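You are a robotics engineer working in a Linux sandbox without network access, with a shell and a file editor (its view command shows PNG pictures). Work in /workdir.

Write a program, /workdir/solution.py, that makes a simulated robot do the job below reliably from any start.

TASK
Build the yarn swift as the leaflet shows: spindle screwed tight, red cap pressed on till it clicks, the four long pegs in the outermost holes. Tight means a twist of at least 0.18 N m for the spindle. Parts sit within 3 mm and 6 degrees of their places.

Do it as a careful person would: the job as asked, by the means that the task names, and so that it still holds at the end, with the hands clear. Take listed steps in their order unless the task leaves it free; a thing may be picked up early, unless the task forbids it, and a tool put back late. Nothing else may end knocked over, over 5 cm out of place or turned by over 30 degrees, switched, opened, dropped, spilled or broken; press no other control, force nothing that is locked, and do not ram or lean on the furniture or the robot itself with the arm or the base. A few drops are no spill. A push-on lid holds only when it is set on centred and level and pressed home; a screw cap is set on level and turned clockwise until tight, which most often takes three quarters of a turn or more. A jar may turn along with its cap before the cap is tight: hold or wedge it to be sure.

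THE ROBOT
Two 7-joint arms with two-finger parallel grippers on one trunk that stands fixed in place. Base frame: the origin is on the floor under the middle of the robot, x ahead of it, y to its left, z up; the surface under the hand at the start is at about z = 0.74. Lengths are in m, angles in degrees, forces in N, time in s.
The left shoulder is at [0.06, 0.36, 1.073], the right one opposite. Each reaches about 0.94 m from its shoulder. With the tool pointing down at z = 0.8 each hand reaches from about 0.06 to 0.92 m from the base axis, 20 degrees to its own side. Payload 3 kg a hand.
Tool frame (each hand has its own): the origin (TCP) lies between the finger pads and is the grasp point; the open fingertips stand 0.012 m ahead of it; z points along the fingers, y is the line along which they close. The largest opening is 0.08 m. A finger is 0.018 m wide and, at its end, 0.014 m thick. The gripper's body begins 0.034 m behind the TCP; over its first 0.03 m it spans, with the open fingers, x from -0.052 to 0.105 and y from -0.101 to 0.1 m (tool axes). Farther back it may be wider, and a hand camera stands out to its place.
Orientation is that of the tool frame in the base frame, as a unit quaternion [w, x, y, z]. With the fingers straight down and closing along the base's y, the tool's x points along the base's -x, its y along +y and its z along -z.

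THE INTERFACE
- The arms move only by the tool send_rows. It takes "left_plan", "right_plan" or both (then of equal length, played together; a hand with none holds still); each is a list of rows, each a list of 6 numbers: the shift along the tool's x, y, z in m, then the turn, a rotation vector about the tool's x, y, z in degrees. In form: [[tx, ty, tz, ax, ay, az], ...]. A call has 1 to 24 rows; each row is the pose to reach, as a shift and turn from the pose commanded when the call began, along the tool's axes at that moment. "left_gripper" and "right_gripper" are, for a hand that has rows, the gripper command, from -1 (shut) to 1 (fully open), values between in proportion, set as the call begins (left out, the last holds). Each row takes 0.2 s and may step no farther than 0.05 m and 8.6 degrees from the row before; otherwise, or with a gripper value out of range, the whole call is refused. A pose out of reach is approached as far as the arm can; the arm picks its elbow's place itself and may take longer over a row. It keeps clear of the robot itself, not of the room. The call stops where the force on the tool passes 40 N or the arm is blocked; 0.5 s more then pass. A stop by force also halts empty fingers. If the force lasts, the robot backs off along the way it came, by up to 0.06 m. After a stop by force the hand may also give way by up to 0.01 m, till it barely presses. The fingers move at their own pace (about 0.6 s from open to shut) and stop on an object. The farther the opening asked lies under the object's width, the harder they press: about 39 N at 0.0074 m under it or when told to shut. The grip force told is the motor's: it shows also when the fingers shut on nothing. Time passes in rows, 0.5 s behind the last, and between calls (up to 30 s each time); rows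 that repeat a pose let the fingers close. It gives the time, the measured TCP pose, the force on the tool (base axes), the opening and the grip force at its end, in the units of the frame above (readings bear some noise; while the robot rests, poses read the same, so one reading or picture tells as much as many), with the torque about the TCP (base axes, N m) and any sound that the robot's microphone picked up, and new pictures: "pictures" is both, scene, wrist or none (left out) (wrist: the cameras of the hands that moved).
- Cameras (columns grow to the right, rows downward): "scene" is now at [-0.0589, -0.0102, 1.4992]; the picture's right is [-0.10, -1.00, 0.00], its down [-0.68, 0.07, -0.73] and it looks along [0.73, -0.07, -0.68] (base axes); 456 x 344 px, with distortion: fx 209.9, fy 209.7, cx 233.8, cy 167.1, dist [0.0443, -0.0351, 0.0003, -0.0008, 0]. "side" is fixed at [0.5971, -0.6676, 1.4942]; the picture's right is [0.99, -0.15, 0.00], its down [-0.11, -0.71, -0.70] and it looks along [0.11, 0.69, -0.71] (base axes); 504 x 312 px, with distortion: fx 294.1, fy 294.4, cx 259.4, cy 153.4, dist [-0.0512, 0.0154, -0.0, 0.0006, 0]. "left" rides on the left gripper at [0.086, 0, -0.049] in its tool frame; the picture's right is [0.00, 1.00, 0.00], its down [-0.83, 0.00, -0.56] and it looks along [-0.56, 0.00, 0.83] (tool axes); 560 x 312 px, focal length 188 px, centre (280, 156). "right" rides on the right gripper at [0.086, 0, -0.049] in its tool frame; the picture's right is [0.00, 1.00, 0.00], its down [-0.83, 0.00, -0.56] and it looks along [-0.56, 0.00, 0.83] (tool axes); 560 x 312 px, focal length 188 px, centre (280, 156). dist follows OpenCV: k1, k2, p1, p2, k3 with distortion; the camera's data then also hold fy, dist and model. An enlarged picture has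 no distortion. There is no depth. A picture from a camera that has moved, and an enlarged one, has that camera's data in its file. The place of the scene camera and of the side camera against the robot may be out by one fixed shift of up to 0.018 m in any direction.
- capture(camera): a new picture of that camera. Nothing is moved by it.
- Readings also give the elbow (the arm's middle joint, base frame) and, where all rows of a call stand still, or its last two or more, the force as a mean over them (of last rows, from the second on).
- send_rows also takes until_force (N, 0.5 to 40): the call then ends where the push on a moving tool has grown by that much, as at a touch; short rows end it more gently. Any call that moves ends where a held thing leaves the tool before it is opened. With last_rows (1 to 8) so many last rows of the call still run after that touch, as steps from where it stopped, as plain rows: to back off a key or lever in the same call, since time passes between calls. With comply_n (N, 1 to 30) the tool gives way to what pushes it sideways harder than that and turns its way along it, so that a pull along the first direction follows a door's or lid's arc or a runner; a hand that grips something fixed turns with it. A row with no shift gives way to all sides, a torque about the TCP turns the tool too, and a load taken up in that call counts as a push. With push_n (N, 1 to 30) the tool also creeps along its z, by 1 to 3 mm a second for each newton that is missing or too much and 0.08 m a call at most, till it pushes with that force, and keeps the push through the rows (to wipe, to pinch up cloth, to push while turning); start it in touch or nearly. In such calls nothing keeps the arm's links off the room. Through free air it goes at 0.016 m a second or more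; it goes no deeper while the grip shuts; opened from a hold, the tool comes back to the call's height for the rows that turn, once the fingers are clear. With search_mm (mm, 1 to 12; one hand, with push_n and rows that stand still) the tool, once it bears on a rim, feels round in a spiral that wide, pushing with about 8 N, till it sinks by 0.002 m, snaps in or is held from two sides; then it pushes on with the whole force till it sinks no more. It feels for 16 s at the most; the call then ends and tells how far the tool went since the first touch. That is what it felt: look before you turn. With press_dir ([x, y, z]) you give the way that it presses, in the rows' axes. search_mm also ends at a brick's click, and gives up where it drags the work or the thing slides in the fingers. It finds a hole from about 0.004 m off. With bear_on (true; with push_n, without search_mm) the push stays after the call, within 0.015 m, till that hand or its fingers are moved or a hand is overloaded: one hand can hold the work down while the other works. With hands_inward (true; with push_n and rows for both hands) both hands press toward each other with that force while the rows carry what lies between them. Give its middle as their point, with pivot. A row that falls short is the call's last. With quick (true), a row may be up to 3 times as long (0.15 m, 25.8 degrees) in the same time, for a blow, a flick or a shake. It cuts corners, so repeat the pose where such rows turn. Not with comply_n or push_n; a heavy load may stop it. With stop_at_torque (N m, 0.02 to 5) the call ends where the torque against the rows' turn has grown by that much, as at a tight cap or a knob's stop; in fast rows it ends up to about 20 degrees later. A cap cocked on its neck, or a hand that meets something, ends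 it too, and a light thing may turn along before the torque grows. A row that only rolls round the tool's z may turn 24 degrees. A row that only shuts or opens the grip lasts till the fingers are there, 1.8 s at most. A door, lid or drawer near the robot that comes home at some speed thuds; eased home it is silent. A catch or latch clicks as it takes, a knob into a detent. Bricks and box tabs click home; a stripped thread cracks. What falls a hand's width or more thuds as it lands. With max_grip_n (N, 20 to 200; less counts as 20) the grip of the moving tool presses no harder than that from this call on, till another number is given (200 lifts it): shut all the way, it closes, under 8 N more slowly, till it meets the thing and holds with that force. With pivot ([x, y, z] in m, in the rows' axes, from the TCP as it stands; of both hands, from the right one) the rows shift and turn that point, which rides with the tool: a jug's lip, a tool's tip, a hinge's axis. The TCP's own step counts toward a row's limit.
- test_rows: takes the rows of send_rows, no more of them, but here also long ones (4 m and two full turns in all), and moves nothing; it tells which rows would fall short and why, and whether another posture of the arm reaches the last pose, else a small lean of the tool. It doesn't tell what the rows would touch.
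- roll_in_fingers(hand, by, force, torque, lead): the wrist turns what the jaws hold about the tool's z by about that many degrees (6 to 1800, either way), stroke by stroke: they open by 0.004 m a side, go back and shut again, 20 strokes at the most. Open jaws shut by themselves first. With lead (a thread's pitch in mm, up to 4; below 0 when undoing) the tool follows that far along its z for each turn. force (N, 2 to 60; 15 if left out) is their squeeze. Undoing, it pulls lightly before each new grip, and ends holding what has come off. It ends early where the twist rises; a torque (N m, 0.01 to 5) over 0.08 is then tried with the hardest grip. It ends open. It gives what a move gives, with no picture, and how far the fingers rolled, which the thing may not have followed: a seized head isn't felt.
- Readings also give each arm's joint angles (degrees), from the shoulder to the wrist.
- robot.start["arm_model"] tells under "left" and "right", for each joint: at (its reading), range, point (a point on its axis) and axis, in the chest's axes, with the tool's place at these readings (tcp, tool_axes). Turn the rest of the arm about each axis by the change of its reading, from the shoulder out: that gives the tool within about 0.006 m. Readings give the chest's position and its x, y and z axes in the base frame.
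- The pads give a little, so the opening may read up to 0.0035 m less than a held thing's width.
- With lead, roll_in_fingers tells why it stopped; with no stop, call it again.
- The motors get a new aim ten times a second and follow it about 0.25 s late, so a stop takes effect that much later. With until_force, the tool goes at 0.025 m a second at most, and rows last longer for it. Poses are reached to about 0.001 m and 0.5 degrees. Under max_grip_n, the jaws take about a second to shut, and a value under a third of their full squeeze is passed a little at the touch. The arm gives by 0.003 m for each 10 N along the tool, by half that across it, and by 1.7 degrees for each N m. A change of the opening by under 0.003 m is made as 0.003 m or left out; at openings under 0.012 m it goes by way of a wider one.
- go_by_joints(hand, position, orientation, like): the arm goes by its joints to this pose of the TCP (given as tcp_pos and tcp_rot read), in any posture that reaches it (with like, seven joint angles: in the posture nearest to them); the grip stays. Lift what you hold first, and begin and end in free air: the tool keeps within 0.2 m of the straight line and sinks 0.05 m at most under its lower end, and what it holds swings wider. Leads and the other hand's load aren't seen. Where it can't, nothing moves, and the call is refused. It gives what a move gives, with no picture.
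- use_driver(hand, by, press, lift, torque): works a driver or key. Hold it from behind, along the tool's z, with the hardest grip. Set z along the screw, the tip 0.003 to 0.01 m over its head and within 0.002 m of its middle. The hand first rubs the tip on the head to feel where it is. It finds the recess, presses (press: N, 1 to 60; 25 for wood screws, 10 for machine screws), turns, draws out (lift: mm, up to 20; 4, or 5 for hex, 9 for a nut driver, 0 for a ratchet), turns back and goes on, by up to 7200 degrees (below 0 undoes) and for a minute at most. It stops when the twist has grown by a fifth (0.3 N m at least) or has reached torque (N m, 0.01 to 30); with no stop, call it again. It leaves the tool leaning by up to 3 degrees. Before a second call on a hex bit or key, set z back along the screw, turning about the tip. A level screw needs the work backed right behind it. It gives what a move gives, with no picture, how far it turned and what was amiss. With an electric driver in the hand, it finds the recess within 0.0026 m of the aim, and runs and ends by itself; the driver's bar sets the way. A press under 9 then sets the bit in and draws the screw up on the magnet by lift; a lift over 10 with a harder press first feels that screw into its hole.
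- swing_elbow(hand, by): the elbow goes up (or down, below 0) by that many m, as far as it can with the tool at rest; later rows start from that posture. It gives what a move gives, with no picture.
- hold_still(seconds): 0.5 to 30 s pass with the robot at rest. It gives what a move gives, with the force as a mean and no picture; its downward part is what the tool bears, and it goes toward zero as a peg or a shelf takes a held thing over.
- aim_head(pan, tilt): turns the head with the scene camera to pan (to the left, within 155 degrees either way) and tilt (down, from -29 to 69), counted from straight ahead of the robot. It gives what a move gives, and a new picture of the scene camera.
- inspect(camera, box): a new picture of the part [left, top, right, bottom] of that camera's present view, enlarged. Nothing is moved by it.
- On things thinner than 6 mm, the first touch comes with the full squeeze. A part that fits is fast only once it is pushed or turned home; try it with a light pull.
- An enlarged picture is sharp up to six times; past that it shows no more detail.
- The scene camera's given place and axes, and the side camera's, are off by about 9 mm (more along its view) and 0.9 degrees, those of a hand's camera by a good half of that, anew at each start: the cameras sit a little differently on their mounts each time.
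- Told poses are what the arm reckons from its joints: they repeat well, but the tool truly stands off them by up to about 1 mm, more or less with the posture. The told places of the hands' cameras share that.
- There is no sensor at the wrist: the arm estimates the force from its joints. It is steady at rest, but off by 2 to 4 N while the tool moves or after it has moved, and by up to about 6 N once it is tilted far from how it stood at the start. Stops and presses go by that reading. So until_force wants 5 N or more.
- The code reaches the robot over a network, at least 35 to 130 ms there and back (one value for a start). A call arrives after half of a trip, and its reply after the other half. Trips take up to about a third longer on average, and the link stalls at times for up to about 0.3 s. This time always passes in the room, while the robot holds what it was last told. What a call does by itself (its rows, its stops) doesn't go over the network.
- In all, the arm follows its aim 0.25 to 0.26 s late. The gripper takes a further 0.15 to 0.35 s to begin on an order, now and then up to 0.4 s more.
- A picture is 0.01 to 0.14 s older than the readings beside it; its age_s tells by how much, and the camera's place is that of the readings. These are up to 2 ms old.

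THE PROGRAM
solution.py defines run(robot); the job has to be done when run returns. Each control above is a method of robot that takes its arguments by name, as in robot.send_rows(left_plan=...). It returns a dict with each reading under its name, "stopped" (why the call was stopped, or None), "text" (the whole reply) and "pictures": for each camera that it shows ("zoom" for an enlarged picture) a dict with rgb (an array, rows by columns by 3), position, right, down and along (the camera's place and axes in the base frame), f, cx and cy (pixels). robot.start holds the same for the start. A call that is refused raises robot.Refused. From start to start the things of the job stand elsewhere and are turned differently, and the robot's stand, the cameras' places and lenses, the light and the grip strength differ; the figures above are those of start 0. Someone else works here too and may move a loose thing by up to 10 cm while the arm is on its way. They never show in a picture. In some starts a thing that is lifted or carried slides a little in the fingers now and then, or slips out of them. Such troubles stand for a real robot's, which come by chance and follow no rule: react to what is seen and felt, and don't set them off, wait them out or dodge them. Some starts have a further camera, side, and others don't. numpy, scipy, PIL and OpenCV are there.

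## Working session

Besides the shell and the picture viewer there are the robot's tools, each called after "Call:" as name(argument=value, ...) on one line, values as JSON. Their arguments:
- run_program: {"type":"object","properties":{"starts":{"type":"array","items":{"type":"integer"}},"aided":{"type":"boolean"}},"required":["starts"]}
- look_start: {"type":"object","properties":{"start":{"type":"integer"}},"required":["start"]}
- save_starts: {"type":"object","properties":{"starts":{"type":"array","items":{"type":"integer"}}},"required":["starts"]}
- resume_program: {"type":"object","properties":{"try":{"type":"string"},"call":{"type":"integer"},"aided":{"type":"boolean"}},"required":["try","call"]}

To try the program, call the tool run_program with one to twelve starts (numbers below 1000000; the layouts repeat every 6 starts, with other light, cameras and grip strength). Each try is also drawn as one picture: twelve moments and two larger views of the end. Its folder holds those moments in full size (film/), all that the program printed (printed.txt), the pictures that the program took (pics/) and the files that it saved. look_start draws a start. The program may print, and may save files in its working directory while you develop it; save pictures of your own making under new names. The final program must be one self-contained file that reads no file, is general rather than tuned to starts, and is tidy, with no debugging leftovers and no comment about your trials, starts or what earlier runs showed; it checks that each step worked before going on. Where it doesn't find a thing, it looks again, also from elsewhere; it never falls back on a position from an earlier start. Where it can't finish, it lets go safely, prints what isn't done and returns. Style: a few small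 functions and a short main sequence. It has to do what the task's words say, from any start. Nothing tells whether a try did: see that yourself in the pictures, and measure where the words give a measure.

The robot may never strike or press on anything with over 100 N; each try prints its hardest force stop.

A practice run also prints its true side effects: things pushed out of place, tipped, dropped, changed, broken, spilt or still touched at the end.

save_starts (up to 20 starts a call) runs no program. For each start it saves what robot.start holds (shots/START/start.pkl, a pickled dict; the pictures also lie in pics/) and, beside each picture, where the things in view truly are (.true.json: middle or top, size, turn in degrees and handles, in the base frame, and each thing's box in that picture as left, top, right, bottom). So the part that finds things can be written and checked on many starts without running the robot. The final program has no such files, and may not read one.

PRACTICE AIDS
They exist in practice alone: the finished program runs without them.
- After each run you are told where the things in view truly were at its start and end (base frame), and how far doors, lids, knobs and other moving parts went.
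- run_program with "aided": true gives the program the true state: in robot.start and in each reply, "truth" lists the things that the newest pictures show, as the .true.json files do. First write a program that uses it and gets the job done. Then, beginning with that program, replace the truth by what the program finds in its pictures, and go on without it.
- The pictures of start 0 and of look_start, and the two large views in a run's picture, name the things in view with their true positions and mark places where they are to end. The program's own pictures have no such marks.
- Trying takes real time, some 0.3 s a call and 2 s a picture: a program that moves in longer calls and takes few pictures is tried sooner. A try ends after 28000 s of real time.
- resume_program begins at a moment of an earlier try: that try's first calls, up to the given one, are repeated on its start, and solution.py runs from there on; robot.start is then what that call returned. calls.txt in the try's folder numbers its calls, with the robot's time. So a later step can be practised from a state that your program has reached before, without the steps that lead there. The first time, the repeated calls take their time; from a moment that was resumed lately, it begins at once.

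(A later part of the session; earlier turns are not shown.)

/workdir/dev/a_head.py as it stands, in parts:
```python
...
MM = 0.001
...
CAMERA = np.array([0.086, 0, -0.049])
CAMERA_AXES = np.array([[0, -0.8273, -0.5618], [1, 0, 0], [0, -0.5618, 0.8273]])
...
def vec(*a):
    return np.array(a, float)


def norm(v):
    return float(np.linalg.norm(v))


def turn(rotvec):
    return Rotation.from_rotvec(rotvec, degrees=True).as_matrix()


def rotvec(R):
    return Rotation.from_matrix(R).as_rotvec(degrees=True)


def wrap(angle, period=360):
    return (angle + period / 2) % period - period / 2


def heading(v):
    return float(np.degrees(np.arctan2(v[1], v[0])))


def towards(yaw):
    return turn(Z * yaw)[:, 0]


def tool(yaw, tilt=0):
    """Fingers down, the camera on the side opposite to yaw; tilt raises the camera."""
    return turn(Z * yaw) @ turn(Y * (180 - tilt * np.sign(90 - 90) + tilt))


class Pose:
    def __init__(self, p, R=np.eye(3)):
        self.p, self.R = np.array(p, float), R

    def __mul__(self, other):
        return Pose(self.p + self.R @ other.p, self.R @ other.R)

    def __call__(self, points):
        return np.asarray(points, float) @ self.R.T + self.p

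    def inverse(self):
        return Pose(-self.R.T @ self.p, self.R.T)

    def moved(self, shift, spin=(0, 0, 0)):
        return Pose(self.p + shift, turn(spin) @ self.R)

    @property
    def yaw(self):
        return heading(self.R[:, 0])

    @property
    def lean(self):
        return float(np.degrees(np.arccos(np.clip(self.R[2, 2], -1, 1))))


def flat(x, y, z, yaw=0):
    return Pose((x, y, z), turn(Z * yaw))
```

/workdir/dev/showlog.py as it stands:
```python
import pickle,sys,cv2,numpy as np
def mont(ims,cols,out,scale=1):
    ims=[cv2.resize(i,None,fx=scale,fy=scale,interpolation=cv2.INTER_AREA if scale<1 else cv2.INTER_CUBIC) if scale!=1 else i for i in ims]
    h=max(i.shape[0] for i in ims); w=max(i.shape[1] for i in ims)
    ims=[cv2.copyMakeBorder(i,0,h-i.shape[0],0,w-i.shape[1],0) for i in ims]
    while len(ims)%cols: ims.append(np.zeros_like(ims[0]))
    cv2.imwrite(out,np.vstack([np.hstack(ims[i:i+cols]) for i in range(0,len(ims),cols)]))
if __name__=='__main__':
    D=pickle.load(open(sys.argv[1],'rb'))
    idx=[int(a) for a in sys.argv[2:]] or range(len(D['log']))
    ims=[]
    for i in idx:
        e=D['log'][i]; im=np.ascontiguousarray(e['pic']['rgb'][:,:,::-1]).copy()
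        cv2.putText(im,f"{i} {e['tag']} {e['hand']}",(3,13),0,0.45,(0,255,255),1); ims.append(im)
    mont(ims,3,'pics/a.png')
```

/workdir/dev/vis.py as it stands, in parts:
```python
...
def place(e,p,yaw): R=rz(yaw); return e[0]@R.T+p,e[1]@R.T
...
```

```bash
cd /workdir; sed -e 's/pics=\[Pic(e\[.pic.\]) for e in E\]/pics=[Pic(dict(e["pic"],position=e["tcp"]+e["R"]@V(.086,0,-.049))) for e in E]/' dev/t_cal2.py > dev/t_cal3.py; python dev/t_cal3.py | cut -c1-150
```

```text
0 right t [0.1 5.9 8.2] rot [-0.11 -0.37 -0.24] obj err [-0.6  0.  -0.2 -0.4  0.8 -0.4] med 0.18 [ 0. -0. -0. -0. -0.  0. -0.]
0 right t [0.1 5.9 8.2] rot [-0.17 -0.31 -0.4 ] obj err [-0.1 -0.8 -0.   0.2  0.1 -0.2] med 0.1 [ 0.    0.02 -0.06 -0.05 -0.06  0.04 -0.  ]
0 left t [ -2.9  -3.3 -12.7] rot [-0.34  0.03  0.03] obj err [-0.5  0.3 -0.1 -0.2  1.2 -0.3] med 0.16 [ 0. -0. -0. -0.  0.  0. -0.]
0 left t [ -2.9  -3.7 -11.4] rot [-0.31  0.06 -0.03] obj err [-0.1  0.1 -0.1  0.3  1.1 -0.3] med 0.14 [ 0.   -0.17 -0.01  0.12 -0.02 -0.06 -0.01]
1 right t [-0.1  2.1 -2.7] rot [ 0.58  0.4  -0.71] obj err [ 0.9  0.   0.2  1.3 -0.3 -0.5] med 0.1 [ 0.  0.  0.  0. -0.  0. -0.]
1 right t [ 0.1  1.7 -3.3] rot [ 0.43  0.36 -0.65] obj err [ 0.3 -0.   0.2  0.4 -0.4 -0.5] med 0.09 [-0.01  0.06  0.05  0.01 -0.02  0.06 -0.01]
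1 left t [ 2.9 -1.2  8.1] rot [-0.23  0.59 -0.16] obj err [ 0.5 -0.5  0.4  2.  -0.6  0.2] med 0.17 [-0.  0. -0. -0. -0. -0.  0.]
1 left t [ 3.1 -0.7  7.7] rot [-0.18  0.45  0.13] obj err [ 1.1 -0.1  0.2  2.1 -0.6 -0.1] med 0.17 [-0.    0.11 -0.05 -0.11 -0.01  0.02  0.06]
2 right t [-2.7  0.8  3.8] rot [-0.15  0.34  0.47] obj err [0.4 0.2 0.5 0.1 0.  0.6] med 0.1 [-0. -0.  0. -0.  0.  0. -0.]
2 right t [-2.6  0.7  4. ] rot [-0.15  0.28  0.57] obj err [-0.1  0.9  0.4 -0.3  0.6  0.5] med 0.06 [-0.01 -0.05  0.09  0.04  0.    0.02 -0.01]
2 left t [4.7 0.6 3. ] rot [ 0.08 -0.03  0.03] obj err [ 1.3  0.3  0.1  1.2 -0.3  0.2] med 0.16 [ 0.  0. -0.  0.  0.  0.  0.]
2 left t [4.6 0.4 2.9] rot [ 0.04  0.1  -0.36] obj err [0.5 0.4 0.5 0.2 0.2 0.6] med 0.1 [-0.   -0.05  0.04  0.1   0.    0.03 -0.01]
3 right t [-6.  -1.4  0.7] rot [-0.11  0.47  0.72] obj err [ 0.2 -2.7 -0.5  0.2 -3.  -0.1] med 0.33 [ 0.  0.  0.  0. -0. -0. -0.]
3 right t [-5.4 -2.2  0.6] rot [-0.16  0.32  0.86] obj err [-0.6  0.3 -0.6 -0.8 -0.2 -0.3] med 0.11 [ 0.01  0.03  0.13  0.04  0.1  -0.22 -0.05]
3 left t [ 3.5 -0.3 -9.4] rot [ 0.13 -0.56  0.19] obj err [ 0.2  0.1 -0.5  0.4 -0.2 -0.1] med 0.14 [-0.  0.  0.  0.  0.  0. -0.]
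3 left t [ 3.4 -1.  -9.2] rot [ 0.03 -0.5   0.03] obj err [-0.4  0.3 -0.4 -0.  -0.  -0. ] med 0.06 [-0.   -0.11  0.04  0.12 -0.04  0.02 -0.01]
4 right t [-1.3 -2.5  0.1] rot [ 0.18  0.6  -0.46] obj err [ 0.1 -0.1  0.5  0.1 -0.   0.1] med 0.17 [ 0.  0.  0.  0. -0. -0. -0.]
4 right t [-1.2 -2.6 -0.5] rot [ 0.1   0.52 -0.21] obj err [-0.5 -0.1  0.3 -0.7 -0.3 -0.1] med 0.1 [ 0.    0.03  0.02  0.02  0.01  0.03 -0.04]
4 left t [-2.8 -2.8 -2.3] rot [-0.61  0.19 -0.33] obj err [-0.7  0.3  0.3 -0.8  0.1 -0.1] med 0.1 [ 0. -0. -0. -0.  0. -0. -0.]
4 left t [-2.9 -2.6 -2.1] rot [-0.54  0.23 -0.39] obj err [-0.2  0.1  0.4 -0.3 -0.1 -0. ] med 0.06 [-0.    0.01 -0.03 -0.04  0.05 -0.05 -0.03]
5 right t [-2.6 -3.1  5.9] rot [-0.39  0.31  0.05] obj err [-1.1  0.5  0.3 -0.9  0.3  0. ] med 0.17 [ 0. -0.  0. -0. -0.  0. -0.]
5 right t [-2.6 -3.2  5.9] rot [-0.42  0.33 -0.  ] obj err [-0.7  0.3  0.3 -0.6  0.1  0. ] med 0.15 [ 0.    0.03 -0.03 -0.05  0.01  0.02 -0.02]
5 left t [ 9.  -0.3 -5.7] rot [-0.69 -0.11 -0.43] obj err [-0.5  0.1  0.5 -0.8  0.2  0.3] med 0.15 [ 0.  0.  0.  0. -0. -0. -0.]
5 left t [ 9.1 -0.1 -6.4] rot [-0.71 -0.21 -0.21] obj err [-0.2  0.5  0.3 -0.2  0.3  0.1] med 0.1 [-0.01  0.11 -0.03 -0.08 -0.03  0.01 -0.03]
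```

```bash
cd /workdir; python - <<'E'
s=open('dev/a_head.py').read()
a=s.index('def tool('); b=s.index('class Pose')
s=s[:a]+'''def tool(side, tilt=0):
    """Fingers down and the camera towards the heading `side`; tilt raises the camera."""
    return turn(Z * (side + 180)) @ turn(Y * (180 + tilt))


'''+s[b:]
open('dev/a_head.py','w').write(s)
E
cat > dev/b_vision.py <<'E'


# ---------------------------------------------------------------- outlines
# An outline is a function of the eye's place. It gives points on the edges
# that can be seen from there, each with its edge's direction, in mm.

def line(a, b, spacing=3):
    a, b = vec(*a), vec(*b)
    n = max(3, round(norm(b - a) / spacing))
    points = a + (np.arange(n)[:, None] + 0.5) / n * (b - a)
    return np.c_[points, np.tile((b - a) / norm(b - a), (n, 1))]


def circle(r, z, x=0, facing=None):
    a = np.linspace(0, 2 * np.pi, round(18 + 2 * r), endpoint=False)
    c, s = np.cos(a), np.sin(a)
    edge = np.c_[x + r * c, r * s, z + 0 * a, -s, c, 0 * a]
    return edge if facing is None else edge[c * facing[0] + s * facing[1] > r]


def flanks(r, z0, z1, eye):
    """The two lines along which an upright cylinder meets its background."""
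    d = norm(eye[:2])
    if d < 2 * r:
        return np.zeros((0, 6))
    ends = [r * towards(heading(eye) + s * np.degrees(np.arccos(r / d))) for s in (1, -1)]
    return np.vstack([line(e + z0 * Z, e + z1 * Z, 1.5) for e in ends])


def bar(length, width, height, holes=(), notch=0):
    """A bar along x that stands on z = 0; notch is 1 if its lap is cut from above, -1 from below."""
    l, w, n = length / 2, width / 2, width / 2 + 0.3

    def outline(eye):
        edges = [circle(r, height / 2 if notch > 0 and x == 0 else height, x) for x, r in holes]
        for s in (1, -1):
            edges.append(line((s * l, -w, height), (s * l, w, height), 2))
            if s * eye[0] > l:
                edges.append(line((s * l, -w, 0), (s * l, w, 0)))
            if notch > 0:
                edges.append(line((s * n, -w, height), (s * n, w, height), 2))
            for z, cut in [(height, notch > 0)] + [(0, notch < 0)] * int(s * eye[1] > w):
                edges += [line((t * n * cut, s * w, z), (t * l, s * w, z)) for t in (1, -1)]
                if cut:
                    edges.append(line((-n, s * w, height / 2), (n, s * w, height / 2)))
        return np.vstack(edges)
    return outline


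def ring(r, height, bore):
    return lambda eye: np.vstack([circle(r, height), circle(bore, height), circle(r, 0, facing=eye)])


def rod(r, z0, z1, chamfer):
    return lambda eye: np.vstack([flanks(r, z0, z1 - chamfer, eye), circle(r - chamfer, z1)])


# ---------------------------------------------------------------- pictures

class Picture:
    """A hand camera's picture, with the boxes (pose, low and high corner) that hide things in it."""

    def __init__(self, data, tcp, mount, screens=()):
        self.rgb = data["rgb"].astype(np.float32)
        self.f, self.centre = data["f"], vec(data["cx"], data["cy"]) - 0.5
        self.tcp, self.screens = tcp, list(screens)
        self.camera = tcp * mount
        self.blurred = {}

    def pixels(self, points):
        d = (points - self.camera.p) @ self.camera.R
        return d[..., :2] / np.maximum(d[..., 2:], MM) * self.f + self.centre

    def sample(self, pixels, blur=0.7):
        blur = round(blur, 1)
        if blur not in self.blurred:
            self.blurred[blur] = cv2.GaussianBlur(self.rgb, (0, 0), blur)
        pixels = pixels.astype(np.float32)
        return cv2.remap(self.blurred[blur], pixels[..., 0], pixels[..., 1], cv2.INTER_LINEAR,
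                         borderMode=cv2.BORDER_REPLICATE)

    def shows(self, points):
        u = self.pixels(points)
        seen = np.all((u > 3) & (u < np.array(self.rgb.shape[1::-1]) - 4), axis=-1)
        for pose, low, high in self.screens:
            eye = pose.inverse()(self.camera.p)
            ray = pose.inverse()(points) - eye + 1e-12
            a, b = (low - eye) / ray, (high - eye) / ray
            enter, leave = np.minimum(a, b).max(-1), np.maximum(a, b).min(-1)
            seen &= ~((enter < leave) & (enter < 1) & (leave > 0))
        return seen

    def trace(self, outline, pose):
        """The outline's points in view (in the part's frame), their pixels and their normals."""
        edges = outline(pose.inverse()(self.camera.p) / MM)
        edges = edges[self.shows(pose(edges[:, :3] * MM))]
        points = edges[:, :3] * MM
        u = self.pixels(pose(points))
        t = self.pixels(pose(points + edges[:, 3:] * 0.1 * MM)) - u
        t /= np.linalg.norm(t, axis=1, keepdims=True) + 1e-12
        return points, u, np.c_[t[:, 1], -t[:, 0]]

    def edges(self, u, n, reach):
        """For each pixel, the likeliest edge along its normal, and whether there is one."""
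        k = np.arange(-reach - 1.5, reach + 1.6, 0.5)
        across = u[:, None] + n[:, None] * k[:, None]
        along = np.c_[n[:, 1], -n[:, 0]][:, None]
        profile = sum(self.sample(across + along * o) for o in (-1, 0, 1)) / 3
        g, k = np.linalg.norm(profile[:, 4:] - profile[:, :-4], axis=2), k[3:-3]
        peaks = (g[:, 1:-1] >= g[:, 2:]) & (g[:, 1:-1] >= g[:, :-2]) & (g[:, 1:-1] > 7)
        j = np.argmax(peaks * np.sqrt(g[:, 1:-1]) * np.exp(-0.5 * (k / reach) ** 2), axis=1)
        a, b, c = (g[np.arange(len(u)), j + i] for i in range(3))
        offset = k[j] + 0.25 * (a - c) / np.minimum(a - 2 * b + c, -1e-6)
        return u + n * offset[:, None], peaks.any(1)

    def per_mm(self, point):
        return self.f * MM / max((point - self.camera.p) @ self.camera.R[:, 2], 0.03)


def grid(half, step):
    n = int(np.ceil(half / step))
    return np.arange(-n, n + 1) * step


def scan(picture, outline, pose, half, swing=0, axes=(X, Y)):
    """The pose, within half (mm) along the axes and swing (degrees), whose outline lies on most edges."""
    step = max(0.5, half / 12, 1 / picture.per_mm(pose.p))
    span = max(1.0, step * picture.per_mm(pose.p))
    a, b = np.meshgrid(grid(half, step), grid(half, step))
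    shifts = (a.reshape(-1, 1) * axes[0] + b.reshape(-1, 1) * axes[1]) * MM
    points = picture.trace(outline, pose)[0]
    if len(points) < 12:
        return pose
    radius = np.linalg.norm(points[:, :2], axis=1).mean() / MM
    best = (-1, pose)
    for angle in grid(swing, np.degrees(step / radius)):
        turned = pose.moved(0, Z * angle)
        points, _, n = picture.trace(outline, turned)
        u = picture.pixels(turned(points) + shifts[:, None])
        g = np.linalg.norm(picture.sample(u + n * span, span * 0.6) - picture.sample(u - n * span, span * 0.6), axis=2)
        score = (g / (g + 25)).mean(1)
        if score.max() > best[0]:
            best = (score.max(), turned.moved(shifts[score.argmax()]))
    return best[1]


def match(picture, outline, pose, reach):
    """The outline's points in view, the edges found near them, their normals, and how many were sought."""
    points, u, n = picture.trace(outline, pose)
    if not len(points):
        return points, u, n, 0
    found, ok = picture.edges(u, n, reach)
    return points[ok], found[ok], n[ok], len(points)


def misfit(picture, pose, matched):
    points, found, n, _ = matched
    return ((picture.pixels(pose(points)) - found) * n).sum(1)


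def fit(pictures, outline, pose, spread, prior=None):
    """Lays the outline on the pictures' edges. spread is how far (mm, degrees) the pose may be
    from the prior. Gives the pose and the share of the outline that lies on edges."""
    prior = prior or pose
    x = np.r_[(pose.p - prior.p) / MM, rotvec(pose.R @ prior.R.T)]

    def posed(x):
        return prior.moved(x[:3] * MM, x[3:])

    for mm, least in ((1.2, 3), (0.6, 2), (0.3, 1.5), (0.3, 1.5)):
        matches = [match(p, outline, posed(x), max(least, mm * p.per_mm(pose.p))) for p in pictures]

        def errors(x):
            e = np.concatenate([misfit(p, posed(x), m) for p, m in zip(pictures, matches)])
            return np.r_[np.sign(e) * np.sqrt(np.log1p((e * 4 / least) ** 2)), 2 * x / spread]
        x = least_squares(errors, x, method="lm", max_nfev=120).x
    hits = sum((np.abs(misfit(p, posed(x), m)) < 1).sum() for p, m in zip(pictures, matches))
    return posed(x), hits / max(30, sum(m[3] for m in matches))
E
cat > dev/c_hand.py <<'E'


# ---------------------------------------------------------------- hands

class Hand:
    def __init__(self, robot, name):
        self.robot, self.name = robot, name
        self.sign = 1 if name == "left" else -1
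        self.shoulder = vec(0.06, 0.36 * self.sign, 1.073)
        self.mount = Pose(CAMERA, CAMERA_AXES)
        self.reading = robot.start
        self.load = None
        self.grasp = None

    def call(self, control, **arguments):
        reply = getattr(self.robot, control)(**arguments)
        if self.name + "_tcp_pos" in reply:
            self.reading = reply
        return reply

    @property
    def pose(self):
        w, x, y, z = self.reading[self.name + "_tcp_rot"]
        return Pose(self.reading[self.name + "_tcp_pos"], Rotation.from_quat([x, y, z, w]).as_matrix())

    @property
    def force(self):
        return vec(*self.reading[self.name + "_wrist_force"])

    @property
    def opening(self):
        return self.reading[self.name + "_opening"]

    def side(self, pose):
        """The camera's heading, counted so that the wrist turns through its own range."""
        middle = heading(pose.p - self.shoulder) + 135 * self.sign
        return middle + wrap(heading(pose.R[:, 1]) + 90 - middle)

    def path(self, start, goal, step=0.04, spin=7.5):
        a, b = self.side(start), self.side(goal)
        first = turn(-Z * a) @ start.R
        rest = rotvec(turn(-Z * b) @ goal.R @ first.T)
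        n = int(max(norm(goal.p - start.p) / step, (abs(b - a) + norm(rest)) / spin)) + 1
        return [Pose(start.p + f * (goal.p - start.p), turn(Z * (a + f * (b - a))) @ turn(f * rest) @ first)
                for f in np.arange(1, n + 1) / n]

    def follow(self, poses, width=None, **options):
        if width is not None:
            options[self.name + "_gripper"] = float(np.clip(width / 0.04 - 1, -1, 1))
        for chunk in np.array_split(poses, (len(poses) - 1) // 24 + 1):
            steps = [self.pose.inverse() * pose for pose in chunk]
            options[self.name + "_plan"] = [np.r_[s.p, rotvec(s.R)].tolist() for s in steps]
            reply = self.call("send_rows", **options)
            if reply["stopped"]:
                break
        return reply

    def move(self, *goals, step=0.04, spin=7.5, rest=1, **options):
        poses = [self.pose]
        for goal in goals:
            poses += self.path(poses[-1], goal, step, spin)
        return self.follow(poses[1:] + poses[-1:] * rest, **options)

    def jaws(self, width, rows=5):
        return self.follow([self.pose] * rows, width)

    def screens(self):
        """The fingers, as boxes."""
        w = self.opening / 2
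        boxes = [((-0.0115, w - MM, -0.016), (0.0115, w + 0.018, 0.0135)),
                 ((-0.016, w - MM, -0.06), (0.016, w + 0.06, -0.009))]
        return [(self.pose * Pose((0, 0, 0), np.diag([1, s, 1])), vec(*low), vec(*high))
                for low, high in boxes for s in (1, -1)]

    def picture(self, points=None, margin=0.01):
        """A new picture, enlarged so that it holds the points with a margin."""
        box = np.array([0, 0, 560, 312])
        if points is not None:
            d = (self.pose * self.mount).inverse()(np.reshape(points, (-1, 3)))
            d[:, 2] = np.maximum(d[:, 2], 0.03)
            u, pad = d[:, :2] / d[:, 2:] * 188 + (280, 156), margin * 188 / d[:, 2:]
            low, high = np.maximum((u - pad).min(0), 0), np.minimum((u + pad).max(0), (560, 312))
            half = np.clip(((high - low) / (560, 312)).max(), 0.2, 1) * vec(280, 156)
            middle = np.clip((low + high) / 2, half, (560, 312) - half)
            box = np.r_[middle - half, middle + half].round().astype(int)
        if box[2] - box[0] > 500:
            data = self.call("capture", camera=self.name)["pictures"][self.name]
        else:
            data = self.call("inspect", camera=self.name, box=box.tolist())["pictures"]["zoom"]
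        return Picture(data, self.pose, self.mount, self.screens())

    def viewpoint(self, point, side, tilt, distance):
        """The tool's pose from which the camera sees the point clear of the fingers."""
        R = tool(side, tilt)
        return Pose(point - R @ (CAMERA + CAMERA_AXES @ vec(0, -0.2, 0.98) * distance), R)
E
cat > dev/dbg.py <<'E'


np.set_printoptions(precision=4, suppress=True, linewidth=170)
def draw(pic, outline, pose, scale=2, col=(0,255,0), im=None):
    if im is None: im=cv2.resize(np.ascontiguousarray(pic.rgb[:,:,::-1]).astype(np.uint8),None,fx=scale,fy=scale,interpolation=cv2.INTER_CUBIC)
    for u in pic.trace(outline,pose)[1]:
        cv2.circle(im,tuple(np.round(((u+.5)*scale-.5)*8).astype(int).tolist()),int(4*scale)+2,col,-1,cv2.LINE_AA,3)
    return im
def show(P): return '(%.4f %.4f %.4f yaw %.2f lean %.2f)'%(*P.p,P.yaw,P.lean)
E
cat > dev/t_fit.py <<'E'
import sys,pickle,time; sys.path.insert(0,'dev')
from showlog import mont
for f in ('a_head','b_vision','c_hand','dbg'): exec(open(f'dev/{f}.py').read())
PEGH=[(s*r,4.75) for s in (1,-1) for r in (130,170,210)]
PALE=bar(460,30,16,PEGH+[(75,3.2),(-75,3.2),(0,4.2)],-1); DARK=bar(460,30,16,PEGH+[(0,4.2)],1)
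def calibrate(pics, parts):
    base=Pose(CAMERA,CAMERA_AXES); x=np.zeros(6+3*len(parts))
    def unpack(x):
        m=base*Pose(x[:3]*MM,turn(x[3:6]))
        for p in pics: p.camera=p.tcp*m
        return m,[P.moved(vec(*x[6+3*i:8+3*i],0)*MM,Z*x[8+3*i]) for i,(o,P) in enumerate(parts)]
    # each picture by itself first
    seen=[[fit([p],o,scan(p,o,P,16,2),vec(20,20,10,1,1,3)) for o,P in parts] for p in pics]
    for reach in (0,2,1.5):
        m,poses=unpack(x)
        M=[[match(p,o,Q if reach else s[i][0],reach or 1.5) for i,((o,P),Q) in enumerate(zip(parts,poses))] for p,s in zip(pics,seen)]
        def err(x):
            m,poses=unpack(x)
            return np.concatenate([misfit(p,Q,mm) for p,ms in zip(pics,M) for Q,mm in zip(poses,ms)])
        r=least_squares(err,x,loss='soft_l1',f_scale=.5); x=r.x
    return *unpack(x),x,np.median(abs(r.fun)),[round(s[0][1],2) for s in seen]
if __name__=='__main__':
  out={}
  for st in range(6):
    D=pickle.load(open(f'runs/014_start{st}/log.pkl','rb')); T=D['T']
    tp=lambda n: flat(*T[n][0]['centre'][:2],T[n][0]['foot_top_z'][0],T[n][0]['yaw'])
    for hand in ('right','left'):
        t=time.time()
        pics=[Picture(e['pic'],Pose(e['tcp'],e['R']),Pose(CAMERA,CAMERA_AXES)) for e in D['log'] if e['tag']=='cal' and e['hand']==hand]
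        m,poses,x,med,q=calibrate(pics,[(PALE,tp('pale swift arm'))])
        print(st,hand,x.round(2),round(med,2),q,round(time.time()-t,1)); out[st,hand]=(m.p,m.R)
  pickle.dump(out,open('dev/mounts.pkl','wb'))
E
python dev/t_fit.py
```

```text
0 right [-0.01  6.49  8.47  0.01 -0.38 -0.07 -0.44 -0.51 -0.44] 0.26 [np.float64(1.0), np.float64(0.98), np.float64(0.88), np.float64(1.0), np.float64(0.99), np.float64(0.98)] 1.5
0 left [ -2.26  -1.94 -12.23  -0.09  -0.13   0.19  -0.26  -0.34  -0.31] 0.19 [np.float64(1.0), np.float64(1.0), np.float64(1.0), np.float64(1.0), np.float64(0.99), np.float64(0.91)] 1.3
1 right [ 0.59 -1.4  -3.31 -0.23  0.34 -0.89  0.81  0.65  0.34] 0.45 [np.float64(1.0), np.float64(0.95), np.float64(0.97), np.float64(0.89), np.float64(0.95), np.float64(0.94)] 1.5
1 left [ 2.3  -1.14  8.22 -0.25  0.82 -0.58  0.38 -0.18  0.85] 0.22 [np.float64(1.0), np.float64(1.0), np.float64(1.0), np.float64(1.0), np.float64(1.0), np.float64(0.82)] 1.3
2 right [-2.58  0.2   3.69 -0.3   0.36  0.31 -0.07 -0.03  0.63] 0.14 [np.float64(1.0), np.float64(0.98), np.float64(1.0), np.float64(1.0), np.float64(0.98), np.float64(0.97)] 1.2
2 left [ 4.69  0.76  3.02  0.06  0.05 -0.3   0.95  0.    0.48] 0.23 [np.float64(1.0), np.float64(1.0), np.float64(1.0), np.float64(1.0), np.float64(0.97), np.float64(0.98)] 1.2
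3 right [-6.76  2.61  1.63  0.75  0.46  1.2   0.54 -2.42 -0.94] 0.46 [np.float64(1.0), np.float64(1.0), np.float64(1.0), np.float64(1.0), np.float64(0.97), np.float64(0.97)] 1.2
3 left [ 3.71 -0.85 -9.47 -0.04 -0.69  0.5   0.27  0.57 -0.83] 0.2 [np.float64(1.0), np.float64(1.0), np.float64(1.0), np.float64(1.0), np.float64(0.85), np.float64(0.98)] 1.2
4 right [-1.03 -0.27  0.65  0.68  0.57 -0.47  0.16 -0.05  0.58] 0.27 [np.float64(1.0), np.float64(1.0), np.float64(1.0), np.float64(1.0), np.float64(0.98), np.float64(0.9)] 1.1
4 left [-2.66 -4.35 -2.43 -0.99  0.11  0.01 -0.73  0.45 -0.05] 0.33 [np.float64(1.0), np.float64(1.0), np.float64(1.0), np.float64(1.0), np.float64(0.97), np.float64(0.84)] 1.2
5 right [-1.36 -5.16  5.74 -0.86 -0.1   0.81 -0.81  0.62 -0.64] 0.38 [np.float64(1.0), np.float64(1.0), np.float64(1.0), np.float64(1.0), np.float64(0.98), np.float64(0.91)] 1.4
5 left [ 8.87  0.6  -5.68 -0.54 -0.08 -0.3  -0.3   0.54  0.38] 0.22 [np.float64(1.0), np.float64(1.0), np.float64(1.0), np.float64(1.0), np.float64(0.99), np.float64(0.98)] 1.3
```

```bash
cd /workdir; sed -i "s/calibrate(pics,\[(PALE,tp('pale swift arm'))\])/calibrate(pics,[(PALE,tp('pale swift arm')),(DARK,tp('dark swift arm'))])/; s/\[round(s\[0\]\[1\],2) for s in seen\]/np.array([s[1][1] for s in seen]).round(2)/" dev/t_fit.py; python dev/t_fit.py
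cat > dev/t_dim.py <<'E'
exec(open('dev/t_fit.py').read().split("if __name__")[0])
M=pickle.load(open('dev/mounts.pkl','rb'))
def measure(pic,pose,edge):
    # mean outward offset (mm) of an edge set
    o=lambda eye:edge
    pts,found,n,_=match(pic,o,pose,max(2,.5*pic.per_mm(pose.p)))
    if len(pts)<5: return np.nan
    d=np.c_[(found-pic.centre)/pic.f,np.ones(len(found))]@pic.camera.R.T
    inv=pose.inverse(); e=inv(pic.camera.p); d=d@pose.R
    Q=e+d*((pts[:,2]-e[2])/d[:,2])[:,None]
    return Q/MM
ims=[]
for st in range(6):
    D=pickle.load(open(f'runs/014_start{st}/log.pkl','rb')); T=D['T']; L=D['log']
    tp=lambda n: flat(*T[n][0]['centre'][:2],T[n][0]['foot_top_z'][0],T[n][0]['yaw'])
    P=lambda i: Picture(L[i]['pic'],Pose(L[i]['tcp'],L[i]['R']),Pose(*M[st,L[i]['hand']]))
    rad=lambda Q:(np.median(np.linalg.norm(Q[:,:2]-Q[:,:2].mean(0),axis=1))).round(2)
    row=[]
    for i,n,o,rs in ((13,'spacer ring',ring(18,10,4.2),[(18,10),(4.2,10)]),(14,'bearing washer',ring(21,5,4.2),[(21,5),(4.2,5)]),(15,'top washer',ring(14,5,4.2),[(14,5),(4.2,5)]),
                  (16,'swift foot',bar(240,40,20,[(0,4)],1),[(4,10),(6.5,10)]),(18,'dark swift arm',DARK,[(4.2,8)]),(26,'cross foot',bar(240,40,20,[(0,4.3)],-1),[(4.3,20)])):
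        p=P(i); t=tp(n); pose,q=fit([p],o,scan(p,o,t,4,2*(i>15)),vec(5,5,5,.3,.3,3 if i>15 else .01))
        s=f'{n[:6]} d={((pose.p-t.p)/MM).round(1)} q={q:.2f} r={[float(rad(measure(p,pose,circle(*r)))) for r in rs]}'
        if i in (16,18):
            w,h=(20,20) if i==16 else (15,16)
            s+=' notch %.2f'%sum(abs(np.median(measure(p,pose,line((k*(w+.3),-w,h),(k*(w+.3),w,h),1))[:,0])) for k in (1,-1))
        print(st,s)
        if st==0: ims.append(draw(p,o,pose,1))
mont(ims,3,'pics/a.png')
E
python dev/t_dim.py | sort -k2,2 -s
```

```text
0 right [ 0.15  6.31  8.27 -0.05 -0.38 -0.27 -0.44 -0.51 -0.24 -0.2  -0.02 -0.38] 0.28 [0.99 0.98 0.89 0.99 0.99 0.77] 2.7
0 left [ -2.64  -3.2  -12.53  -0.38  -0.06   0.2   -0.27  -0.36  -0.3    0.08   0.13  -0.44] 0.21 [1.   1.   1.   0.99 0.99 1.  ] 2.6
1 right [ 0.59  1.23 -2.81  0.37  0.32 -0.75  0.82  0.62  0.18  0.93  0.39 -0.64] 0.41 [0.97 0.91 0.95 0.99 0.   1.  ] 2.1
1 left [ 2.27 -1.08  8.18 -0.24  0.84 -0.64  0.38 -0.18  0.92  1.26  0.82  0.23] 0.21 [0.96 0.94 0.97 1.   0.   1.  ] 1.9
2 right [-2.71  0.62  3.64 -0.22  0.38  0.37 -0.07 -0.05  0.58 -0.36 -0.08  0.71] 0.18 [1.   1.   0.98 0.99 1.   1.  ] 2.1
2 left [ 4.76  0.4   2.89 -0.03  0.04 -0.29  0.95  0.    0.46  0.73 -0.16  0.6 ] 0.25 [0.99 1.   1.   0.98 1.   1.  ] 2.3
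3 right [-6.46 -0.69  0.82 -0.04  0.38  1.29  0.5  -2.4  -1.06 -0.37 -3.43 -0.63] 0.41 [1.   0.98 0.97 0.99 0.96 0.99] 2.3
3 left [ 3.69 -0.88 -9.62 -0.06 -0.69  0.51  0.26  0.57 -0.84 -0.32 -0.17 -0.51] 0.22 [0.99 0.98 0.99 0.94 0.97 1.  ] 2.4
4 right [-1.05 -2.36  0.08  0.18  0.55 -0.35  0.15 -0.04  0.46  0.09 -0.08  0.04] 0.27 [1.   0.97 0.98 0.97 0.93 1.  ] 2.5
4 left [-2.66 -3.24 -2.38 -0.73  0.11 -0.02 -0.72  0.46 -0.02 -1.03 -0.06 -0.46] 0.31 [1.   1.   1.   0.96 0.94 1.  ] 2.3
5 right [-1.87 -1.82  6.08 -0.09  0.02  0.69 -0.78  0.61 -0.49  0.1  -0.42 -0.72] 0.4 [0.89 0.91 0.78 0.96 0.89 1.  ] 2.6
5 left [ 8.89 -0.17 -5.93 -0.72 -0.08 -0.3  -0.31  0.54  0.38 -0.23  0.39  0.1 ] 0.24 [1.   0.99 0.99 0.99 0.98 1.  ] 2.5
0 bearin d=[ 0.1 -0.1 -1.1] q=1.00 r=[21.0, 4.27]
1 bearin d=[ 1.3  0.2 -0.4] q=1.00 r=[21.0, 4.2]
2 bearin d=[ 0.2 -0.7 -1.2] q=1.00 r=[21.0, 4.24]
3 bearin d=[-2.2 -1.9 -2.2] q=1.00 r=[21.0, 4.23]
4 bearin d=[-0.7 -0.3 -0.6] q=1.00 r=[21.0, 4.2]
5 bearin d=[-0.4  1.4 -0.7] q=1.00 r=[21.0, 4.23]
0 cross  d=[-1.1  0.6 -0.5] q=0.97 r=[4.51]
1 cross  d=[0.1 0.2 0. ] q=0.92 r=[4.57]
2 cross  d=[ 1.1  0.4 -0.2] q=0.96 r=[4.55]
3 cross  d=[ 0.1  0.5 -0.1] q=0.96 r=[4.51]
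4 cross  d=[-0.7 -0.1  0.6] q=1.00 r=[4.44]
5 cross  d=[ 0.1  0.2 -0.1] q=0.98 r=[4.5]
0 dark s d=[-0.3  0.3 -0.2] q=1.00 r=[4.28] notch 30.73
1 dark s d=[ 1.5 -0.6 -1.1] q=0.97 r=[4.18] notch 30.45
2 dark s d=[-0.3 -0.1 -0.8] q=0.99 r=[4.24] notch 30.72
3 dark s d=[-0.  -2.4 -1.3] q=0.97 r=[4.29] notch 30.59
4 dark s d=[ 0.3 -0.1 -0.7] q=0.95 r=[4.1] notch 30.57
5 dark s d=[-1.1  0.5 -0.6] q=0.97 r=[4.15] notch 30.64
0 spacer d=[-0.2 -0.3 -0.7] q=0.97 r=[18.0, 4.06]
1 spacer d=[ 1.   0.2 -1.4] q=0.86 r=[18.0, 3.99]
2 spacer d=[ 0.4  0.4 -1.1] q=0.90 r=[18.0, 4.12]
3 spacer d=[-2.4 -1.9 -2.2] q=0.88 r=[17.99, 4.28]
4 spacer d=[ 0.6  0.5 -1.2] q=0.89 r=[18.0, 4.06]
5 spacer d=[-0.3  1.5 -0.8] q=0.88 r=[18.0, 4.04]
0 swift  d=[-0.1  0.1 -1.2] q=0.79 r=[4.32, 7.04] notch 40.56
1 swift  d=[ 1.5  0.6 -0.3] q=0.79 r=[4.12, 6.92] notch 40.59
2 swift  d=[-0.4 -0.7 -0.2] q=0.98 r=[4.26, 7.0] notch 40.55
3 swift  d=[-0.3 -1.6 -0.3] q=1.00 r=[4.19, 6.99] notch 40.49
4 swift  d=[ 0.1  0.2 -0.1] q=0.95 r=[4.2, 6.99] notch 40.49
5 swift  d=[-0.5  0.9  0.2] q=0.99 r=[4.17, 6.97] notch 40.66
0 top wa d=[-0.5 -0.2 -0.7] q=0.97 r=[13.97, 4.25]
1 top wa d=[ 1.1  0.2 -0.8] q=0.86 r=[13.85, 4.22]
2 top wa d=[-0.4 -0.5 -0.6] q=0.92 r=[13.96, 4.23]
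3 top wa d=[-1.2 -1.5 -1.7] q=0.96 r=[13.96, 4.23]
4 top wa d=[-0.1 -0.2  0.1] q=0.89 r=[14.0, 4.21]
5 top wa d=[-0.6  0.6 -0.3] q=0.94 r=[13.99, 4.22]
```

```bash
cd /workdir; cat dev/a_head.py dev/b_vision.py dev/c_hand.py dev/dbg.py > solution.py; cat >> solution.py <<'E'
import pickle
def run(robot):
    log=[]
    for name in ('left','right'):
        h=Hand(robot,name)
        h.move(Pose((0.62,0.56*h.sign,0.9),tool(0,0)))
        for w in (0.08,0.05,0.02):
            h.jaws(w)
            for box in ([110,122,450,312],[280-int(w*940)-80,200,280-int(w*940)+40,267]):
                d=h.call('inspect',camera=name,box=box)
                log.append(dict(tag='f%g'%w,hand=name,pic=d['pictures']['zoom'],tcp=h.pose.p,R=h.pose.R,open=h.opening,keys=list(d)))
        h.jaws(0.08)
        # accuracy of small moves
        rng=np.random.default_rng(1)
        for mode in ('plain','dither','dither2','creep'):
            errs=[]
            for k in range(6):
                g=Pose(vec(0.68,0.5*h.sign,0.85)+rng.uniform(-.008,.008,3),tool(0,10)); e=[]
                for it in range(3):
                    ps=h.path(h.pose,g,step=0.02)
                    if mode=='dither': ps+=[g.moved(r*MM*towards(90*i)) for i,r in enumerate(np.linspace(2,0.3,8))]
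                    if mode=='dither2': ps+=[g.moved(r*MM*(-1)**i*vec(1,1,0.5)) for i,r in enumerate(np.linspace(2.5,0.3,6))]
                    h.follow(ps+[g]*(6 if mode=='creep' else 2)); e.append(norm((h.pose.p-g.p)[:2])/MM)
                errs.append(e)
            print(name,mode,np.mean(errs,0).round(2),np.max(errs,0).round(2))
    print(log[0]['keys'])
    pickle.dump(dict(log=log),open('log.pkl','wb'))
E
```

```text
(no output)
```

Call:
run_program(starts=[0,3], aided=true)

```text
start 0: the program ran to its end; ended at 333 s after 168 calls; force stops 0; side effects: none; picture: runs/015_start0/film.png
truly, at the start (base frame, m): swift foot middle [0.806, -0.067, 0.75], turned -117.0 degrees; cross foot middle [0.804, 0.177, 0.75], turned 2.0 degrees; spacer ring middle [0.867, -0.288, 0.777], turned -92.0 degrees; bearing washer middle [0.865, -0.353, 0.774], turned -92.0 degrees; top washer middle [0.864, -0.408, 0.774], turned -92.0 degrees; dark swift arm middle [0.678, -0.097, 0.748], turned -90.0 degrees; pale swift arm middle [0.594, -0.103, 0.748], turned -88.0 degrees; skein peg middle [0.757, 0.283, 0.798], turned -87.0 degrees; skein peg middle [0.802, 0.285, 0.798], turned -87.0 degrees; skein peg middle [0.847, 0.287, 0.798], turned -87.0 degrees; skein peg middle [0.892, 0.289, 0.798], turned -87.0 degrees; yarn end peg middle [0.712, 0.281, 0.773], turned -87.0 degrees; spindle middle [0.796, -0.301, 0.786], turned -92.0 degrees; spindle cap middle [0.794, -0.381, 0.776], turned -92.0 degrees; peg holder middle [0.802, 0.285, 0.75], turned -87.0 degrees; parts board middle [0.83, -0.342, 0.758], turned -92.0 degrees
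truly, at the end (base frame, m): swift foot middle [0.806, -0.067, 0.75], turned -117.0 degrees; cross foot middle [0.804, 0.177, 0.75], turned 2.0 degrees; spacer ring middle [0.867, -0.288, 0.777], turned -92.0 degrees; bearing washer middle [0.865, -0.353, 0.774], turned -92.0 degrees; top washer middle [0.864, -0.408, 0.774], turned -92.0 degrees; dark swift arm middle [0.678, -0.097, 0.748], turned -90.0 degrees; pale swift arm middle [0.594, -0.103, 0.748], turned -88.0 degrees; skein peg middle [0.757, 0.283, 0.798], turned -87.0 degrees; skein peg middle [0.802, 0.285, 0.798], turned -87.0 degrees; skein peg middle [0.847, 0.287, 0.798], turned -87.0 degrees; skein peg middle [0.892, 0.289, 0.798], turned -87.0 degrees; yarn end peg middle [0.712, 0.281, 0.773], turned -87.0 degrees; spindle middle [0.796, -0.301, 0.786], turned -92.0 degrees; spindle cap middle [0.794, -0.381, 0.776], turned -92.0 degrees; parts board middle [0.83, -0.342, 0.758], turned -92.0 degrees; peg holder middle [0.802, 0.285, 0.75], turned -87.0 degrees
left plain [0.45 0.32 0.36] [0.82 0.57 0.59]
left dither [0.31 0.33 0.42] [0.76 0.61 0.58]
left dither2 [0.44 0.63 0.35] [0.86 0.95 0.77]
left creep [0.58 0.53 0.47] [1.01 0.83 0.81]
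right plain [0.34 0.4  0.45] [0.57 0.85 0.97]
right dither [0.4  0.46 0.41] [0.67 0.94 0.65]
right dither2 [0.41 0.29 0.38] [0.74 0.49 0.67]
right creep [0.28 0.31 0.21] [0.62 0.59 0.4 ]
['stopped', 'text', '1.64 times; it has an f, cx and cy of its own', 'truth', 'pictures']

start 3: the program ran to its end; ended at 338 s after 168 calls; force stops 0; side effects: none; picture: runs/015_start3/film.png
truly, at the start (base frame, m): swift foot middle [0.815, 0.003, 0.75], turned -55.0 degrees; cross foot middle [0.802, 0.193, 0.75], turned 9.0 degrees; spacer ring middle [0.862, -0.242, 0.777], turned -100.0 degrees; bearing washer middle [0.851, -0.306, 0.774], turned -100.0 degrees; top washer middle [0.841, -0.36, 0.774], turned -100.0 degrees; dark swift arm middle [0.681, -0.11, 0.748], turned -89.0 degrees; pale swift arm middle [0.621, -0.006, 0.748], turned -90.0 degrees; skein peg middle [0.642, 0.313, 0.798], turned -100.0 degrees; skein peg middle [0.686, 0.305, 0.798], turned -100.0 degrees; skein peg middle [0.73, 0.297, 0.798], turned -100.0 degrees; skein peg middle [0.775, 0.289, 0.798], turned -100.0 degrees; yarn end peg middle [0.597, 0.321, 0.773], turned -100.0 degrees; spindle middle [0.79, -0.245, 0.786], turned -100.0 degrees; spindle cap middle [0.777, -0.324, 0.776], turned -100.0 degrees; peg holder middle [0.686, 0.305, 0.75], turned -100.0 degrees
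truly, at the end (base frame, m): swift foot middle [0.815, 0.003, 0.75], turned -55.0 degrees; cross foot middle [0.802, 0.193, 0.75], turned 9.0 degrees; spacer ring middle [0.862, -0.242, 0.777], turned -100.0 degrees; bearing washer middle [0.851, -0.306, 0.774], turned -100.0 degrees; top washer middle [0.841, -0.36, 0.774], turned -100.0 degrees; dark swift arm middle [0.681, -0.11, 0.748], turned -89.0 degrees; pale swift arm middle [0.621, -0.006, 0.748], turned -90.0 degrees; skein peg middle [0.642, 0.313, 0.798], turned -100.0 degrees; skein peg middle [0.686, 0.305, 0.798], turned -100.0 degrees; skein peg middle [0.73, 0.297, 0.798], turned -100.0 degrees; skein peg middle [0.775, 0.289, 0.798], turned -100.0 degrees; yarn end peg middle [0.597, 0.321, 0.773], turned -100.0 degrees; spindle middle [0.79, -0.245, 0.786], turned -100.0 degrees; spindle cap middle [0.777, -0.324, 0.776], turned -100.0 degrees; peg holder middle [0.686, 0.305, 0.75], turned -100.0 degrees; parts board middle [0.818, -0.291, 0.758], turned -100.0 degrees
left plain [0.42 0.47 0.51] [0.61 1.24 0.76]
left dither [0.55 0.62 0.5 ] [0.99 0.91 0.83]
left dither2 [0.34 0.34 0.54] [0.6  0.54 0.73]
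left creep [0.46 0.38 0.29] [0.87 0.71 0.51]
right plain [0.45 0.38 0.55] [0.79 0.7  1.14]
right dither [0.61 0.54 0.45] [1.   0.92 1.14]
right dither2 [0.48 0.5  0.39] [0.7  0.83 0.52]
right creep [0.4  0.44 0.47] [0.6  0.83 0.76]
['stopped', 'text', '1.64 times; it has an f, cx and cy of its own', 'truth', 'pictures']
```

```bash
cd /workdir; python - <<'E'
import sys,pickle,cv2,numpy as np
sys.path.insert(0,'dev')
from showlog import mont
D=pickle.load(open('runs/015_start0/log.pkl','rb'))['log']; E=pickle.load(open('runs/015_start3/log.pkl','rb'))['log']
ims=[np.ascontiguousarray(e['pic']['rgb'][:,:,::-1]) for e in (D[0],D[2],D[4],D[1],D[3],D[5],D[6],D[8],D[10],E[7],E[9],E[11])]
mont(ims,3,'pics/a.png',1.1)
E
```

```text
(no output)
```

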